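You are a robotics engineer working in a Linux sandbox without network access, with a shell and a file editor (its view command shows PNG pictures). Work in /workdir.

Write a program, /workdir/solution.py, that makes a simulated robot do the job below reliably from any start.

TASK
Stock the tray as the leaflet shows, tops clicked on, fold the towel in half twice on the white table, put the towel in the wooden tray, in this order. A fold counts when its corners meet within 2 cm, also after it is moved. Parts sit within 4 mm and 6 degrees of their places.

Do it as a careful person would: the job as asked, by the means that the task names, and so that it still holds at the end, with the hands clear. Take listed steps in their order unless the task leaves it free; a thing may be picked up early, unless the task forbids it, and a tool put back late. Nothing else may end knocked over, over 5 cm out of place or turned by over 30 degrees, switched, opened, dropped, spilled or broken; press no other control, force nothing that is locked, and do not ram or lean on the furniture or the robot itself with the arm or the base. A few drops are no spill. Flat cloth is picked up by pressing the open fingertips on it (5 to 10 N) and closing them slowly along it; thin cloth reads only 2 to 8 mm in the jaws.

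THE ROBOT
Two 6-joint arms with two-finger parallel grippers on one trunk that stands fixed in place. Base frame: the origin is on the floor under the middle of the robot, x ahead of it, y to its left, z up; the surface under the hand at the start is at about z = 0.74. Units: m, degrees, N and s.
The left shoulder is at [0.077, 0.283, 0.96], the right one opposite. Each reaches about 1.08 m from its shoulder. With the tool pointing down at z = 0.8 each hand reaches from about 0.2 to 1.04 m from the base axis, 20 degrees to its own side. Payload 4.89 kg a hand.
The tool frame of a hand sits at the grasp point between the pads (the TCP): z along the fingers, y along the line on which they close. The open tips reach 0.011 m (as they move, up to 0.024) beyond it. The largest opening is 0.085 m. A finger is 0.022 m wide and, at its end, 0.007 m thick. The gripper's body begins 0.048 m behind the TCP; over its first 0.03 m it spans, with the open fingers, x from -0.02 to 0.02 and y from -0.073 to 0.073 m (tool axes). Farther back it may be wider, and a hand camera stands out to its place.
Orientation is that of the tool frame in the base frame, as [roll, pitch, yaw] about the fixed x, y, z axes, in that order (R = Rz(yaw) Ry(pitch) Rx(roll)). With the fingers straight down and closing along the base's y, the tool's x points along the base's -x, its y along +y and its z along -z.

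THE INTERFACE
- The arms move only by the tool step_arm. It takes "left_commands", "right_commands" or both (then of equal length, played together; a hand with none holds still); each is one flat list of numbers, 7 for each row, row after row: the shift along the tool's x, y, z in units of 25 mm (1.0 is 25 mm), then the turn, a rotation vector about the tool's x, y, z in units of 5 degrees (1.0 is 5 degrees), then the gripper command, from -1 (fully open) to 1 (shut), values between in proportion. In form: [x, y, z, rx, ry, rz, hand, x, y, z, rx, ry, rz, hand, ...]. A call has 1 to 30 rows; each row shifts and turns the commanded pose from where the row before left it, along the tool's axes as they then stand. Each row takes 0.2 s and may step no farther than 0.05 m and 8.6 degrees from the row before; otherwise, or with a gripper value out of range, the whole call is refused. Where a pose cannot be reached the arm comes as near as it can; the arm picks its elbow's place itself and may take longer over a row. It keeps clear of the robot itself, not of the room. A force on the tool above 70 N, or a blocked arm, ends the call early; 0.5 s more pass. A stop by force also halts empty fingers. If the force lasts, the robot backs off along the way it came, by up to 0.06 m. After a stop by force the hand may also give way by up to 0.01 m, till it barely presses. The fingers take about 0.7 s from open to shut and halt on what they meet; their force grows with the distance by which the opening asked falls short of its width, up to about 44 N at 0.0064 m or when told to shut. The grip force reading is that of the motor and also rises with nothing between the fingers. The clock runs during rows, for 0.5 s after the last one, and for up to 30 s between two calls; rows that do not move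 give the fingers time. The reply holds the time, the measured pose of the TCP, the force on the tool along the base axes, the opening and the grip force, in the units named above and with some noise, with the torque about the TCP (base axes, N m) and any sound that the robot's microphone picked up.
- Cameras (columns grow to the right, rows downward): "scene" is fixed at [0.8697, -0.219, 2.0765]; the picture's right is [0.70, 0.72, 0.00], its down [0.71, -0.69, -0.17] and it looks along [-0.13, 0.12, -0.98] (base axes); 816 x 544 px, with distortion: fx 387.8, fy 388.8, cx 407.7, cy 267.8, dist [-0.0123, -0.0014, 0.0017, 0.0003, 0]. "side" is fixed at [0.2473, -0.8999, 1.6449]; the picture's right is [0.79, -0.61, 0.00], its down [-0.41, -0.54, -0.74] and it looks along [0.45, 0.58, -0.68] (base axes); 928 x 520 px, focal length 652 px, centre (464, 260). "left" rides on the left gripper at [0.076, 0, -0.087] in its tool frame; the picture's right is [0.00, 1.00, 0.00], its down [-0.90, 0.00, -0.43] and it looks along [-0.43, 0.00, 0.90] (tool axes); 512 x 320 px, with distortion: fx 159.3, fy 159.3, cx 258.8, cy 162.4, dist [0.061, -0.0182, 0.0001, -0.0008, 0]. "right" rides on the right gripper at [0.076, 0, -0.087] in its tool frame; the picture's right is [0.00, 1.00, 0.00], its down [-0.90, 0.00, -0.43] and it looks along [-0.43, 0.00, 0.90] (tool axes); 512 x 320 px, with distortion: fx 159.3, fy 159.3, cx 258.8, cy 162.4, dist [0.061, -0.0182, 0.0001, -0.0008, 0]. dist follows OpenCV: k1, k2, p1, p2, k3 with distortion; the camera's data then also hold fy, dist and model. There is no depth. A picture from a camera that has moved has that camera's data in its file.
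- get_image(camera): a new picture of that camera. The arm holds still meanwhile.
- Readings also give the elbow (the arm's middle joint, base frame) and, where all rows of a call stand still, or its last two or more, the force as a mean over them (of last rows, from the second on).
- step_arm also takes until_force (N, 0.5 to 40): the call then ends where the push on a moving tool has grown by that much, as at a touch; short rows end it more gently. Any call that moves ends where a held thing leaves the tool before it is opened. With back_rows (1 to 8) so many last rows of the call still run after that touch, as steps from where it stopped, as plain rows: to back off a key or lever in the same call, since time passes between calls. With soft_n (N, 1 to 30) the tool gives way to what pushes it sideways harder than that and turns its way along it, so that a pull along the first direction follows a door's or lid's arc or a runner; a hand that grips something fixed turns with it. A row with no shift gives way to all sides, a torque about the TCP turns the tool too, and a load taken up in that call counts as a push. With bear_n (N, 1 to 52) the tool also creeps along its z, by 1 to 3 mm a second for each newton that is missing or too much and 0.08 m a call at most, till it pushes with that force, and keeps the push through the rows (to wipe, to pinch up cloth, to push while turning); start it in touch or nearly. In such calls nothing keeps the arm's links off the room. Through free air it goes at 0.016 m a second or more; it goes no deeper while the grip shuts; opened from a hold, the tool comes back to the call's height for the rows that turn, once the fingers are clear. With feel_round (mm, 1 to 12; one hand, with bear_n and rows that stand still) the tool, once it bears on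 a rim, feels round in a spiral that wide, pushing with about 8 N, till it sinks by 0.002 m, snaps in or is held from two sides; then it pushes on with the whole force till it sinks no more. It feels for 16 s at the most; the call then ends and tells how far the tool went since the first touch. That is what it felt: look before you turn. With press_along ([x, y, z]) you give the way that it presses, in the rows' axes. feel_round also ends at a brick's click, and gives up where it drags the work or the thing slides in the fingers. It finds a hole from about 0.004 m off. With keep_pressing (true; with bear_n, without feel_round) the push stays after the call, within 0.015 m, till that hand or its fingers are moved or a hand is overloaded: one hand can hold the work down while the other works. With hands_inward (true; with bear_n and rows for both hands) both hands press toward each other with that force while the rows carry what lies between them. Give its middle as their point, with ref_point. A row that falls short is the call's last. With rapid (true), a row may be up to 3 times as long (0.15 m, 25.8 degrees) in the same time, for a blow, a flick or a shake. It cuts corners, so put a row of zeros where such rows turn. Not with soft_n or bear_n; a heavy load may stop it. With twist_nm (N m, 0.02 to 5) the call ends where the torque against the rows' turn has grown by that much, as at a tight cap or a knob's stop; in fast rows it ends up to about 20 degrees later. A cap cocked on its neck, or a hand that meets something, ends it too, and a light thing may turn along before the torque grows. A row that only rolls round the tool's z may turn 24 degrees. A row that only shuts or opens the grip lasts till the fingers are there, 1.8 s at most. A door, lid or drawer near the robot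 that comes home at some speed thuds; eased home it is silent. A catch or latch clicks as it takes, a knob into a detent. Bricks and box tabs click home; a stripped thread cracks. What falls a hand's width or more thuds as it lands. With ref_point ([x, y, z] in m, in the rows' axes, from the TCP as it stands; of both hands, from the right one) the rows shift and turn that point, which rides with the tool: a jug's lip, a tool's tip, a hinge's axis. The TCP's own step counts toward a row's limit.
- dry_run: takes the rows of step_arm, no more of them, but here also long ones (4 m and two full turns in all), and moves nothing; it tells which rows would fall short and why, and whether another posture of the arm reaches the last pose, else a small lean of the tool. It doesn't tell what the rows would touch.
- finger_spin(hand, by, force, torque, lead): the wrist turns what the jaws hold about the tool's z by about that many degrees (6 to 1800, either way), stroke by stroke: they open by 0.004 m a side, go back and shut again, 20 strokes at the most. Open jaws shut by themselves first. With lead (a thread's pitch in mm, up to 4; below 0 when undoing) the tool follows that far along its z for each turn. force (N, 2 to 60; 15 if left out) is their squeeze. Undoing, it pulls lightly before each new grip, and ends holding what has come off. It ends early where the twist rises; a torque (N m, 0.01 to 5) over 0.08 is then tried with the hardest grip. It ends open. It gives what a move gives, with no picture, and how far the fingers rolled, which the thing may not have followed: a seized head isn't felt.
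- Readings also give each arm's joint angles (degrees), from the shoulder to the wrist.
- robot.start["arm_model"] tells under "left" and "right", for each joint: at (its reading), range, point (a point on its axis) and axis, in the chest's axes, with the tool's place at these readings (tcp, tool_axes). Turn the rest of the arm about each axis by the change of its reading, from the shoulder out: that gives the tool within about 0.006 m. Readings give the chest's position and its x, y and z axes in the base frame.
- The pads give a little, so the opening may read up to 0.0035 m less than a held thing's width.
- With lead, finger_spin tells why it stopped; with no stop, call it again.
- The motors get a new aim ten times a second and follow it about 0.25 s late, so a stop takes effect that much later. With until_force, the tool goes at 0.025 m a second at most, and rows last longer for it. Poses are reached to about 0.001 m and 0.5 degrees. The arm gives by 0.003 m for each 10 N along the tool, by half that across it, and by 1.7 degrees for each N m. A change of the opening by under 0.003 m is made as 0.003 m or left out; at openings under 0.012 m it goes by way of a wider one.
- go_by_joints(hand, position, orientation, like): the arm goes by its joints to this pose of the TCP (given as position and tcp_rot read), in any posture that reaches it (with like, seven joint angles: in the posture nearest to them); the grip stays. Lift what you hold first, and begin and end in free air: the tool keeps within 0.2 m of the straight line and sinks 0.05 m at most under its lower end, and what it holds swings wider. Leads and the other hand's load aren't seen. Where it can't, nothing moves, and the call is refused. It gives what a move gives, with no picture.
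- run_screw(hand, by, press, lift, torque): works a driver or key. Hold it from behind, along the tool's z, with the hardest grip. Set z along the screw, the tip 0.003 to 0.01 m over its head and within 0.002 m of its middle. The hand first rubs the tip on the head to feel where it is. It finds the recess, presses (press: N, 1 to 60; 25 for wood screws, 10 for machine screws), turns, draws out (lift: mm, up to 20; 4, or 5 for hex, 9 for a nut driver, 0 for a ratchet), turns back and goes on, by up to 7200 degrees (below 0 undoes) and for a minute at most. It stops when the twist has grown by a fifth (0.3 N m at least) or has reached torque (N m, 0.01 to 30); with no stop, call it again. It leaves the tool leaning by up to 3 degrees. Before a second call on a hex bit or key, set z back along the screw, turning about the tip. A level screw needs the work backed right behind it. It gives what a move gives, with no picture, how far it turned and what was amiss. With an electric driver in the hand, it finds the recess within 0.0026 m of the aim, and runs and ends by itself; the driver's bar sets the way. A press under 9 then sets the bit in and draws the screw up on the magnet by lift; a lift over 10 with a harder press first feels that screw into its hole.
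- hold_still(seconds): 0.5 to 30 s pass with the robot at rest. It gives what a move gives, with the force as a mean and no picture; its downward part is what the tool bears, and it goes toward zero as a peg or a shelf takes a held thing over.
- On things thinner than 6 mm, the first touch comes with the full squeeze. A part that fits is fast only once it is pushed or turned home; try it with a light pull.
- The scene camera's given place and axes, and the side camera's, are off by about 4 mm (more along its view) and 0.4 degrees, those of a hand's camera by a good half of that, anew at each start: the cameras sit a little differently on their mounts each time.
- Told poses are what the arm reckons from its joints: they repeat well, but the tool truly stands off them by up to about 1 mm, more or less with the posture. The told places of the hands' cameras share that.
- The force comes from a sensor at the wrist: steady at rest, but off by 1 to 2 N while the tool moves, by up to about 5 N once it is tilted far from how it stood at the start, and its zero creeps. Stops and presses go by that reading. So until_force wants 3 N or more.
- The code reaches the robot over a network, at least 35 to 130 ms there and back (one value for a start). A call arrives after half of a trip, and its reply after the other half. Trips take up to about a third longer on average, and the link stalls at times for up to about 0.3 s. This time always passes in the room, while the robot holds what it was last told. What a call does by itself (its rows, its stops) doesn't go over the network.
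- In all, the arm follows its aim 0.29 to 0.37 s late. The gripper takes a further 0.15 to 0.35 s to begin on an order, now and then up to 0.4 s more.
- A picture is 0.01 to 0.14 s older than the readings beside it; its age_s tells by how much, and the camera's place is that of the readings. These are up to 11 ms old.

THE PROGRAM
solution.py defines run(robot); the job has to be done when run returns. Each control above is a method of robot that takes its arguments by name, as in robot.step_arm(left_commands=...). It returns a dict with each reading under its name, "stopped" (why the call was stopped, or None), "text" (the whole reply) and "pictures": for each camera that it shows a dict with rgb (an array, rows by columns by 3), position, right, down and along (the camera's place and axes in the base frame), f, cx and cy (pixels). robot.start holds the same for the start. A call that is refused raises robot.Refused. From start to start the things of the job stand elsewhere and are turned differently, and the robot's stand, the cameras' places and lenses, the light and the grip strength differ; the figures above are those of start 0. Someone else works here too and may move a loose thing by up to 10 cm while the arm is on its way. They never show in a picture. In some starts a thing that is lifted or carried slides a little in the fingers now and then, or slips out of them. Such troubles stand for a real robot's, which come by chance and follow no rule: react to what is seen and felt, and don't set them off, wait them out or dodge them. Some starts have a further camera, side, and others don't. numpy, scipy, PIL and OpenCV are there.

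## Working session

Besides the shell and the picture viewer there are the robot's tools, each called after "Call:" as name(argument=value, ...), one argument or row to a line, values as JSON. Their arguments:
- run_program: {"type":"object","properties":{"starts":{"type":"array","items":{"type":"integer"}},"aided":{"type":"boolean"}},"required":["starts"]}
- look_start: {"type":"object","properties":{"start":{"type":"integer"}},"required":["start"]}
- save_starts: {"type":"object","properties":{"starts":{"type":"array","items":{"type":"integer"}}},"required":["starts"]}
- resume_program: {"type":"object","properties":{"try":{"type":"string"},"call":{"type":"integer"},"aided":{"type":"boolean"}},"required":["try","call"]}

Start 0 reads:
time: 0.0
left_position: [0.6461, 0.3592, 1.0614]
left_tcp_rot: [179.9, 0.0, 180.0]
left_contact_force: [0.0, 0.0, 0.0]
left_ft_torque: [0.0, 0.0, 0.0]
left_width: 0.0853
left_grasp_force: 0.1
left_joint angles: [-7.2, 12.0, 0.0, 88.6, 100.6, 90.1, -7.2]
left_elbow: [0.1489, 0.424, 1.3759]
right_position: [0.6172, -0.1963, 1.0845]
right_tcp_rot: [-180.0, 0.0, -180.0]
right_contact_force: [0.0, 0.0, 0.0]
right_ft_torque: [0.0, 0.0, 0.0]
right_width: 0.0853
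right_grasp_force: 0.1
right_joint angles: [9.0, 13.1, 0.0, 83.9, 96.9, 90.0, 8.9]
right_elbow: [0.1539, -0.398, 1.374]
chest position: [0.0002, -0.0001, 0.96]
chest axes: [[1.0, 0.0, 0.0], [0.0, 1.0, 0.0], [0.0, 0.0, 1.0]]
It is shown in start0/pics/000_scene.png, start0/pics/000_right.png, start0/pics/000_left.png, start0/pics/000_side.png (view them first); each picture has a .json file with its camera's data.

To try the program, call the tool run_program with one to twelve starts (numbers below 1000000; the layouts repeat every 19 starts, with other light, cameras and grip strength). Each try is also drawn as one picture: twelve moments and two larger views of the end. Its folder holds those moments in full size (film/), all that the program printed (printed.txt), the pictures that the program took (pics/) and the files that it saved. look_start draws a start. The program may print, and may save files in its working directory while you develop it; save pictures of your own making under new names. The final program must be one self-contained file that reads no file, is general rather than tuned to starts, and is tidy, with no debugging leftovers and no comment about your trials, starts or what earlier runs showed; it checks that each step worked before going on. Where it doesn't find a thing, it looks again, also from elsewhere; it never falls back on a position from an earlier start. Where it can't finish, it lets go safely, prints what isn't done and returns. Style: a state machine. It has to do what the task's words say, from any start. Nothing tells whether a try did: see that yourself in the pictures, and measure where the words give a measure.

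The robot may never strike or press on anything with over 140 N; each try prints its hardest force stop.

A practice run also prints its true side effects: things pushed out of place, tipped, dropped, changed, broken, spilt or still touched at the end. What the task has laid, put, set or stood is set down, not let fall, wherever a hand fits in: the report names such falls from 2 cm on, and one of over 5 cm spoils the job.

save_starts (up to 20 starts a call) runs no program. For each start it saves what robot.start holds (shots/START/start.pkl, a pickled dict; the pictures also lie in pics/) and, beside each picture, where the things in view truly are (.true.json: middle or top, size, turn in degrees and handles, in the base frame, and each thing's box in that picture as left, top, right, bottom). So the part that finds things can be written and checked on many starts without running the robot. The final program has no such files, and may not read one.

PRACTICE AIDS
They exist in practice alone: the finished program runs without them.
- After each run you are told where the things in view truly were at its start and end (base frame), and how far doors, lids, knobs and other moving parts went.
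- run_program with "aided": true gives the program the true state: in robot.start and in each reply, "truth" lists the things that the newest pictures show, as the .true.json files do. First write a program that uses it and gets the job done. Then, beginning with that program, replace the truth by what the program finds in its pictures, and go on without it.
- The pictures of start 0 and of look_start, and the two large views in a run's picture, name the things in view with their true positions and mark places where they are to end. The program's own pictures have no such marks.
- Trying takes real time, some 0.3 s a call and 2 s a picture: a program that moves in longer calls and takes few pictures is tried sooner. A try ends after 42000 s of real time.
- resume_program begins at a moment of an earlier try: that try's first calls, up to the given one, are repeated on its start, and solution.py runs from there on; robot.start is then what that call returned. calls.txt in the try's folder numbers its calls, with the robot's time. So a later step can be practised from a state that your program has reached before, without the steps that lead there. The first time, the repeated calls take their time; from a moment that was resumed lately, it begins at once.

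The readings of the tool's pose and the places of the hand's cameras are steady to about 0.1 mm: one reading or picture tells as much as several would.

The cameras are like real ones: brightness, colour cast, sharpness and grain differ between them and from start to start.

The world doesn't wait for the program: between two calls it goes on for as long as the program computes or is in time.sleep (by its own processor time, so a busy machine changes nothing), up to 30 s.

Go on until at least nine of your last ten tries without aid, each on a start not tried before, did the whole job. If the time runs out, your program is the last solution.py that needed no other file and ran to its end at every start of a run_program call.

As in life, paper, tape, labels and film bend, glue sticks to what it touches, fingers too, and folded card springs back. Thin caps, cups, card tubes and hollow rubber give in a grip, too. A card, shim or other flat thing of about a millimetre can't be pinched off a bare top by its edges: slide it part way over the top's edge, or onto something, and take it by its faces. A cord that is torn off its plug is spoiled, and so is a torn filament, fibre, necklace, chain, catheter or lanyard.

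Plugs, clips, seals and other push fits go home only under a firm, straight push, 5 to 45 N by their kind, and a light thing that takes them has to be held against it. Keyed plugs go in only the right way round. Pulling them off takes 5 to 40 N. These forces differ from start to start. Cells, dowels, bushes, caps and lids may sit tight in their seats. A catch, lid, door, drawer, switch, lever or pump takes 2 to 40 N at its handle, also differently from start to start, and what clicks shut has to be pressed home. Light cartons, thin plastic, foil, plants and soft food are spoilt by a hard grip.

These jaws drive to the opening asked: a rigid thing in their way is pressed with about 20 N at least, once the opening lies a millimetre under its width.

```bash
cd /workdir; ls -laR . | head -50; for f in start0/pics/*.json; do echo $f; cat $f; echo; done; nproc; free -g; python3 -c "import numpy, scipy, cv2, PIL; print(numpy.__version__, scipy.__version__, cv2.__version__, PIL.__version__)"
```

```text
.:
total 16
drwxr-xr-x  4 agent agent 4096 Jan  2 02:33 .
drwxr-xr-x 22 root  root  4096 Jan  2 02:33 ..
drwxr-xr-x  2 agent agent 4096 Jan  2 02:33 pics
drwxr-xr-x  3 agent agent 4096 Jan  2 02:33 start0

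./pics:
total 8
drwxr-xr-x 2 agent agent 4096 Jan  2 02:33 .
drwxr-xr-x 4 agent agent 4096 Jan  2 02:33 ..

./start0:
total 12
drwxr-xr-x 3 agent agent 4096 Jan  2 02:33 .
drwxr-xr-x 4 agent agent 4096 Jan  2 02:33 ..
drwxr-xr-x 2 agent agent 4096 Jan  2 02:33 pics

./start0/pics:
total 1724
drwxr-xr-x 2 agent agent   4096 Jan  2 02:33 .
drwxr-xr-x 3 agent agent   4096 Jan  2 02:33 ..
-rw-r--r-- 1 agent agent    270 Jan  1  1970 000_left.json
-rw-r--r-- 1 agent agent 234392 Jan  1  1970 000_left.png
-rw-r--r-- 1 agent agent    268 Jan  1  1970 000_right.json
-rw-r--r-- 1 agent agent 251354 Jan  1  1970 000_right.png
-rw-r--r-- 1 agent agent    276 Jan  1  1970 000_scene.json
-rw-r--r-- 1 agent agent 552897 Jan  1  1970 000_scene.png
-rw-r--r-- 1 agent agent    196 Jan  1  1970 000_side.json
-rw-r--r-- 1 agent agent 693535 Jan  1  1970 000_side.png
start0/pics/000_left.json
{"position": [0.5709, 0.3588, 1.148], "right": [0.0011, 1.0, 0.0011], "down": [0.903, -0.0015, 0.4296], "along": [0.4296, 0.0006, -0.903], "f": 159.3, "cx": 258.8, "cy": 162.4, "fy": 159.3, "dist": [0.061, -0.0182, 0.0001, -0.0008, 0], "model": "radial", "age_s": 0.022}
start0/pics/000_right.json
{"position": [0.541, -0.1976, 1.1702], "right": [0.0003, 1.0, 0.0002], "down": [0.903, -0.0005, 0.4296], "along": [0.4296, 0.0, -0.903], "f": 159.3, "cx": 258.8, "cy": 162.4, "fy": 159.3, "dist": [0.061, -0.0182, 0.0001, -0.0008, 0], "model": "radial", "age_s": 0.038}
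start0/pics/000_scene.json
{"position": [0.8697, -0.219, 2.0765], "right": [0.6958, 0.7182, 0.0], "down": [0.7072, -0.6851, -0.1749], "along": [-0.1256, 0.1217, -0.9846], "f": 387.8, "cx": 407.7, "cy": 267.8, "fy": 388.8, "dist": [-0.0123, -0.0014, 0.0017, 0.0003, 0], "model": "radial", "age_s": 0.038}
start0/pics/000_side.json
{"position": [0.2473, -0.8999, 1.6449], "right": [0.7924, -0.6099, 0.0], "down": [-0.4118, -0.535, -0.7377], "along": [0.45, 0.5846, -0.6751], "f": 651.9, "cx": 464.0, "cy": 260.0, "age_s": 0.021}
2
               total        used        free      shared  buff/cache   available
Mem:               3           0           3           0           0           3
Swap:              0           0           0
2.3.5 1.16.1 4.12.0 12.3.0
```

View /workdir/start0/pics/000_scene.png

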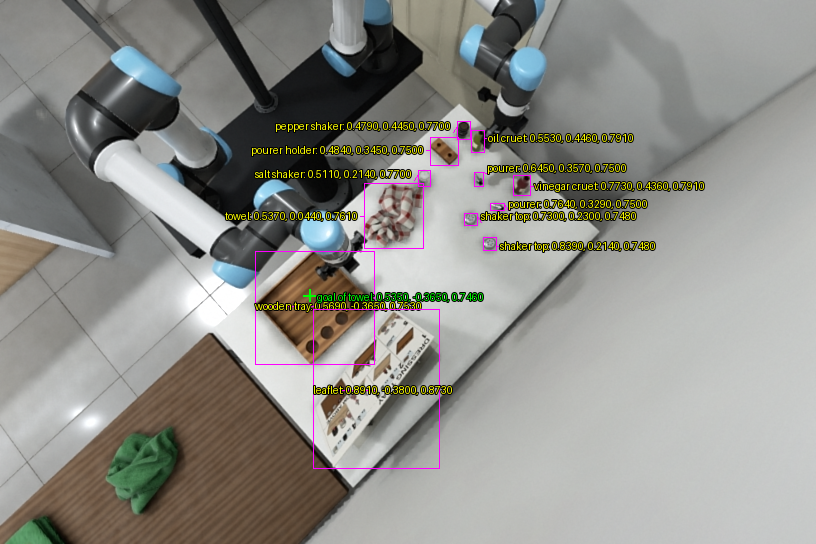

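View /workdir/start0/pics/000_side.png

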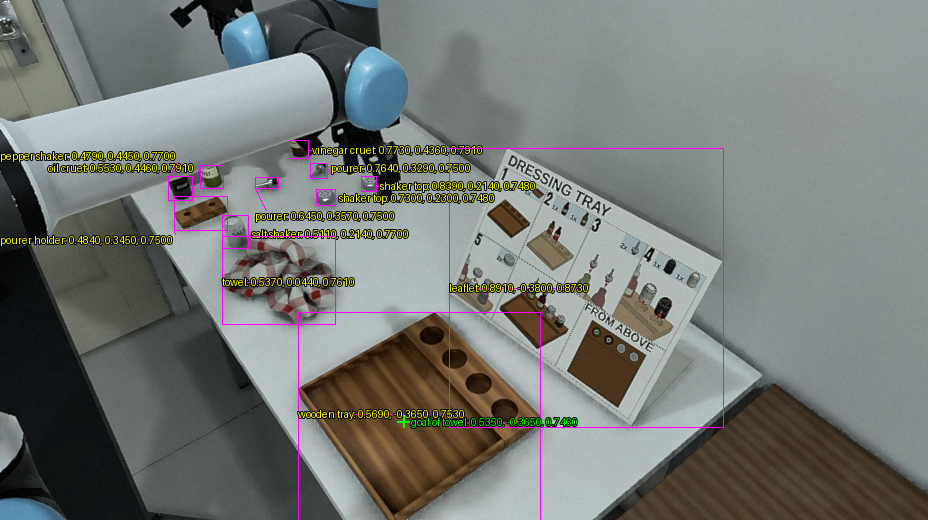

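View /workdir/start0/pics/000_left.png

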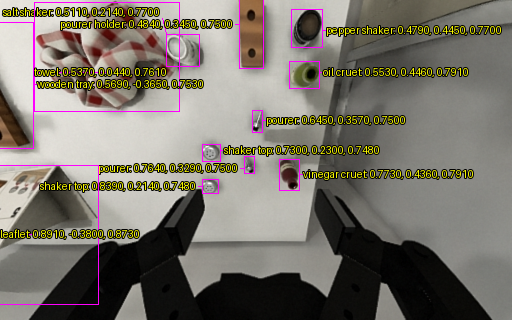

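View /workdir/start0/pics/000_right.png

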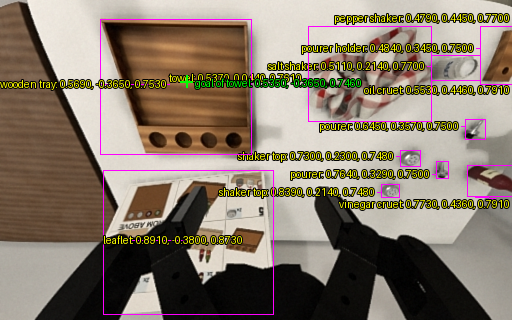

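Call:
save_starts(
  starts=[0,1,2,3,4,5,6,7,8,9,10,11,12,13,14,15,16,17,18],
)

```text
shots/0: start.pkl, pics/000_scene.true.json, pics/000_right.true.json, pics/000_left.true.json, pics/000_side.true.json
shots/1: start.pkl, pics/000_scene.true.json, pics/000_right.true.json, pics/000_left.true.json, pics/000_side.true.json
shots/2: start.pkl, pics/000_scene.true.json, pics/000_right.true.json, pics/000_left.true.json, pics/000_side.true.json
shots/3: start.pkl, pics/000_scene.true.json, pics/000_right.true.json, pics/000_left.true.json, pics/000_side.true.json
shots/4: start.pkl, pics/000_scene.true.json, pics/000_right.true.json, pics/000_left.true.json, pics/000_side.true.json
shots/5: start.pkl, pics/000_scene.true.json, pics/000_right.true.json, pics/000_left.true.json, pics/000_side.true.json
shots/6: start.pkl, pics/000_scene.true.json, pics/000_right.true.json, pics/000_left.true.json, pics/000_side.true.json
shots/7: start.pkl, pics/000_scene.true.json, pics/000_right.true.json, pics/000_left.true.json, pics/000_side.true.json
shots/8: start.pkl, pics/000_scene.true.json, pics/000_right.true.json, pics/000_left.true.json, pics/000_side.true.json
shots/9: start.pkl, pics/000_scene.true.json, pics/000_right.true.json, pics/000_left.true.json, pics/000_side.true.json
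shots/10: start.pkl, pics/000_scene.true.json, pics/000_right.true.json, pics/000_left.true.json, pics/000_side.true.json
shots/11: start.pkl, pics/000_scene.true.json, pics/000_right.true.json, pics/000_left.true.json, pics/000_side.true.json
shots/12: start.pkl, pics/000_scene.true.json, pics/000_right.true.json, pics/000_left.true.json, pics/000_side.true.json
shots/13: start.pkl, pics/000_scene.true.json, pics/000_right.true.json, pics/000_left.true.json, pics/000_side.true.json
shots/14: start.pkl, pics/000_scene.true.json, pics/000_right.true.json, pics/000_left.true.json, pics/000_side.true.json
shots/15: start.pkl, pics/000_scene.true.json, pics/000_right.true.json, pics/000_left.true.json, pics/000_side.true.json
shots/16: start.pkl, pics/000_scene.true.json, pics/000_right.true.json, pics/000_left.true.json, pics/000_side.true.json
shots/17: start.pkl, pics/000_scene.true.json, pics/000_right.true.json, pics/000_left.true.json, pics/000_side.true.json
shots/18: start.pkl, pics/000_scene.true.json, pics/000_right.true.json, pics/000_left.true.json, pics/000_side.true.json
```

```bash
cd /workdir; ls shots/0 shots/0/pics; cat shots/0/pics/000_scene.true.json; echo; python3 -c "
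import pickle
s=pickle.load(open('shots/0/start.pkl','rb'))
for k,v in s.items():
    if k=='pictures':
        for c,p in v.items(): print(c,{a:(b if a!='rgb' else b.shape) for a,b in p.items()})
    else: print(k,repr(v))
"
```

```text
shots/0:
pics
start.pkl

shots/0/pics:
000_left.json
000_left.png
000_left.true.json
000_right.json
000_right.png
000_right.true.json
000_scene.json
000_scene.png
000_scene.true.json
000_side.json
000_side.png
000_side.true.json
{"time_s": 0.0, "things": [{"name": "oil cruet", "centre": [0.553, 0.446, 0.791], "size": [0.042, 0.042, 0.102], "yaw": 141.0, "tilt": 0, "foot_top_z": [0.74, 0.842], "box": [471, 130, 484, 152]}, {"name": "vinegar cruet", "centre": [0.773, 0.436, 0.791], "size": [0.042, 0.042, 0.102], "yaw": -87.0, "tilt": 0, "foot_top_z": [0.74, 0.842], "box": [513, 175, 530, 195]}, {"name": "salt shaker", "centre": [0.511, 0.214, 0.77], "size": [0.042, 0.042, 0.06], "yaw": -170.0, "tilt": 0, "foot_top_z": [0.74, 0.8], "box": [418, 170, 430, 186]}, {"name": "pepper shaker", "centre": [0.479, 0.445, 0.77], "size": [0.042, 0.042, 0.06], "yaw": 21.0, "tilt": 0, "foot_top_z": [0.74, 0.8], "box": [457, 121, 470, 139]}, {"name": "pourer", "centre": [0.645, 0.357, 0.75], "size": [0.023, 0.023, 0.052], "yaw": 96.0, "tilt": 94, "foot_top_z": [0.735, 0.765], "box": [474, 172, 483, 186]}, {"name": "pourer", "centre": [0.764, 0.329, 0.75], "size": [0.023, 0.023, 0.052], "yaw": 135.0, "tilt": 94, "foot_top_z": [0.735, 0.765], "box": [490, 203, 504, 210]}, {"name": "shaker top", "centre": [0.839, 0.214, 0.748], "size": [0.042, 0.042, 0.017], "yaw": 27.0, "tilt": 0, "foot_top_z": [0.74, 0.757], "box": [483, 237, 496, 250]}, {"name": "shaker top", "centre": [0.73, 0.23, 0.748], "size": [0.042, 0.042, 0.017], "yaw": 170.0, "tilt": 0, "foot_top_z":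 [0.74, 0.757], "box": [464, 213, 477, 225]}, {"name": "towel", "centre": [0.537, 0.044, 0.761], "corners": [[0.439, 0.116, 0.753], [0.499, -0.074, 0.744], [0.612, -0.019, 0.771], [0.533, 0.189, 0.75]], "top_z": 0.816, "own_corners": [[0.499, -0.074, 0.744], [0.581, -0.073, 0.741], [0.578, 0.137, 0.741], [0.432, 0.096, 0.742]], "lies_open": 0.25, "box": [364, 183, 423, 248]}, {"name": "white table", "top": [0.734, -0.07, 0.74], "size": [1.18, 0.68], "yaw": -90.0}, {"name": "wooden tray", "top": [0.535, -0.365, 0.746], "size": [0.27, 0.198], "yaw": -90.0}, {"name": "pourer holder", "centre": [0.484, 0.345, 0.75], "size": [0.044, 0.1, 0.02], "yaw": -90.0, "tilt": 0, "foot_top_z": [0.74, 0.76], "box": [430, 137, 458, 165]}, {"name": "wooden tray", "centre": [0.569, -0.365, 0.753], "size": [0.284, 0.28, 0.026], "yaw": -90.0, "tilt": 0, "foot_top_z": [0.74, 0.766], "box": [255, 251, 374, 364]}, {"name": "leaflet", "centre": [0.891, -0.38, 0.873], "size": [0.42, 0.193, 0.265], "yaw": -83.0, "tilt": 0, "foot_top_z": [0.74, 1.005], "box": [313, 309, 439, 468]}]}
stopped None
text 'time: 0.0\nleft_position: [0.6461, 0.3592, 1.0614]\nleft_tcp_rot: [179.9, 0.0, 180.0]\nleft_contact_force: [0.0, 0.0, 0.0]\nleft_ft_torque: [0.0, 0.0, 0.0]\nleft_width: 0.0853\nleft_grasp_force: 0.1\nleft_joint angles: [-7.2, 12.0, 0.0, 88.6, 100.6, 90.1, -7.2]\nleft_elbow: [0.1489, 0.424, 1.3759]\nright_position: [0.6172, -0.1963, 1.0845]\nright_tcp_rot: [-180.0, 0.0, -180.0]\nright_contact_force: [0.0, 0.0, 0.0]\nright_ft_torque: [0.0, 0.0, 0.0]\nright_width: 0.0853\nright_grasp_force: 0.1\nright_joint angles: [9.0, 13.1, 0.0, 83.9, 96.9, 90.0, 8.9]\nright_elbow: [0.1539, -0.398, 1.374]\nchest position: [0.0002, -0.0001, 0.96]\nchest axes: [[1.0, 0.0, 0.0], [0.0, 1.0, 0.0], [0.0, 0.0, 1.0]]'
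time 0.0
left_position [0.6461, 0.3592, 1.0614]
left_tcp_rot [179.9, 0.0, 180.0]
left_contact_force [0.0, 0.0, 0.0]
left_ft_torque [0.0, 0.0, 0.0]
left_width 0.0853
left_grasp_force 0.1
left_joint angles [-7.2, 12.0, 0.0, 88.6, 100.6, 90.1, -7.2]
left_elbow [0.1489, 0.424, 1.3759]
right_position [0.6172, -0.1963, 1.0845]
right_tcp_rot [-180.0, 0.0, -180.0]
right_contact_force [0.0, 0.0, 0.0]
right_ft_torque [0.0, 0.0, 0.0]
right_width 0.0853
right_grasp_force 0.1
right_joint angles [9.0, 13.1, 0.0, 83.9, 96.9, 90.0, 8.9]
right_elbow [0.1539, -0.398, 1.374]
chest position [0.0002, -0.0001, 0.96]
chest axes [[1.0, 0.0, 0.0], [0.0, 1.0, 0.0], [0.0, 0.0, 1.0]]
scene {'position': array([ 0.8697, -0.219 ,  2.0765]), 'right': array([0.6958, 0.7182, 0.    ]), 'down': array([ 0.7072, -0.6851, -0.1749]), 'along': array([-0.1256,  0.1217, -0.9846]), 'f': 387.8, 'cx': 407.7, 'cy': 267.8, 'fy': 388.8, 'dist': array([-0.0123, -0.0014,  0.0017,  0.0003,  0.    ]), 'model': 'radial', 'age_s': 0.038, 'rgb': (544, 816, 3)}
right {'position': array([ 0.541 , -0.1976,  1.1702]), 'right': array([3.e-04, 1.e+00, 2.e-04]), 'down': array([ 9.030e-01, -5.000e-04,  4.296e-01]), 'along': array([ 0.4296,  0.    , -0.903 ]), 'f': 159.3, 'cx': 258.8, 'cy': 162.4, 'fy': 159.3, 'dist': array([ 0.061 , -0.0182,  0.0001, -0.0008,  0.    ]), 'model': 'radial', 'age_s': 0.038, 'rgb': (320, 512, 3)}
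left {'position': array([0.5709, 0.3588, 1.148 ]), 'right': array([0.0011, 1.    , 0.0011]), 'down': array([ 0.903 , -0.0015,  0.4296]), 'along': array([ 4.296e-01,  6.000e-04, -9.030e-01]), 'f': 159.3, 'cx': 258.8, 'cy': 162.4, 'fy': 159.3, 'dist': array([ 0.061 , -0.0182,  0.0001, -0.0008,  0.    ]), 'model': 'radial', 'age_s': 0.022, 'rgb': (320, 512, 3)}
side {'position': array([ 0.2473, -0.8999,  1.6449]), 'right': array([ 0.7924, -0.6099,  0.    ]), 'down': array([-0.4118, -0.535 , -0.7377]), 'along': array([ 0.45  ,  0.5846, -0.6751]), 'f': 651.9, 'cx': 464.0, 'cy': 260.0, 'age_s': 0.021, 'rgb': (520, 928, 3)}
arm_model {'left': {'at': [-7.21, 12.04, 0.0, 88.57, 100.62, 90.05, -7.21], 'range': [[-170.0, 170.0], [-95.0, 112.0], [0.0, 0.0], [2.0, 164.0], [-66.0, 273.0], [-170.0, 170.0], [-175.0, 175.0]], 'point': [[0.06, 0.42, 0.0], [0.0773, 0.2831, 0.0], [0.0773, 0.2831, 0.0], [0.1488, 0.4242, 0.4157], [0.5311, 0.4726, 0.3435], [0.547, 0.3466, 0.3435], [0.6462, 0.3592, 0.2435]], 'axis': [[0.0, 0.0, -1.0], [-0.1255, 0.9921, 0.0], [0.0, 0.0, 0.0], [-0.1255, 0.9921, 0.0], [0.1255, -0.9921, 0.0], [0.9921, 0.1255, 0.0001], [0.0, -0.0009, 1.0]], 'slides': [False, False, False, False, False, False, False], 'tcp': [0.6462, 0.3593, 0.1015], 'tool_axes': [[-1.0, -0.0001, 0.0], [-0.0001, 1.0, 0.0009], [0.0, 0.0009, -1.0]]}, 'right': {'at': [8.96, 13.07, 0.0, 83.85, 96.91, 89.99, 8.91], 'range': [[-170.0, 170.0], [-95.0, 112.0], [0.0, 0.0], [2.0, 164.0], [-66.0, 273.0], [-170.0, 170.0], [-175.0, 175.0]], 'point': [[0.06, -0.42, 0.0], [0.0385, -0.2837, 0.0], [0.0385, -0.2837, 0.0], [0.1539, -0.3981, 0.414], [0.5383, -0.3375, 0.3667], [0.5185, -0.2121, 0.3667], [0.6172, -0.1965, 0.2667]], 'axis': [[0.0, 0.0, 1.0], [-0.1557, 0.9878, 0.0], [0.0, 0.0, 0.0], [-0.1557, 0.9878, 0.0],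 [0.1557, -0.9878, 0.0], [-0.9878, -0.1557, 0.0002], [-0.0003, 0.0001, -1.0]], 'slides': [False, False, False, False, False, False, False], 'tcp': [0.6172, -0.1965, 0.1246], 'tool_axes': [[-1.0, -0.0008, 0.0003], [-0.0008, 1.0, 0.0001], [-0.0003, 0.0001, -1.0]]}}
```

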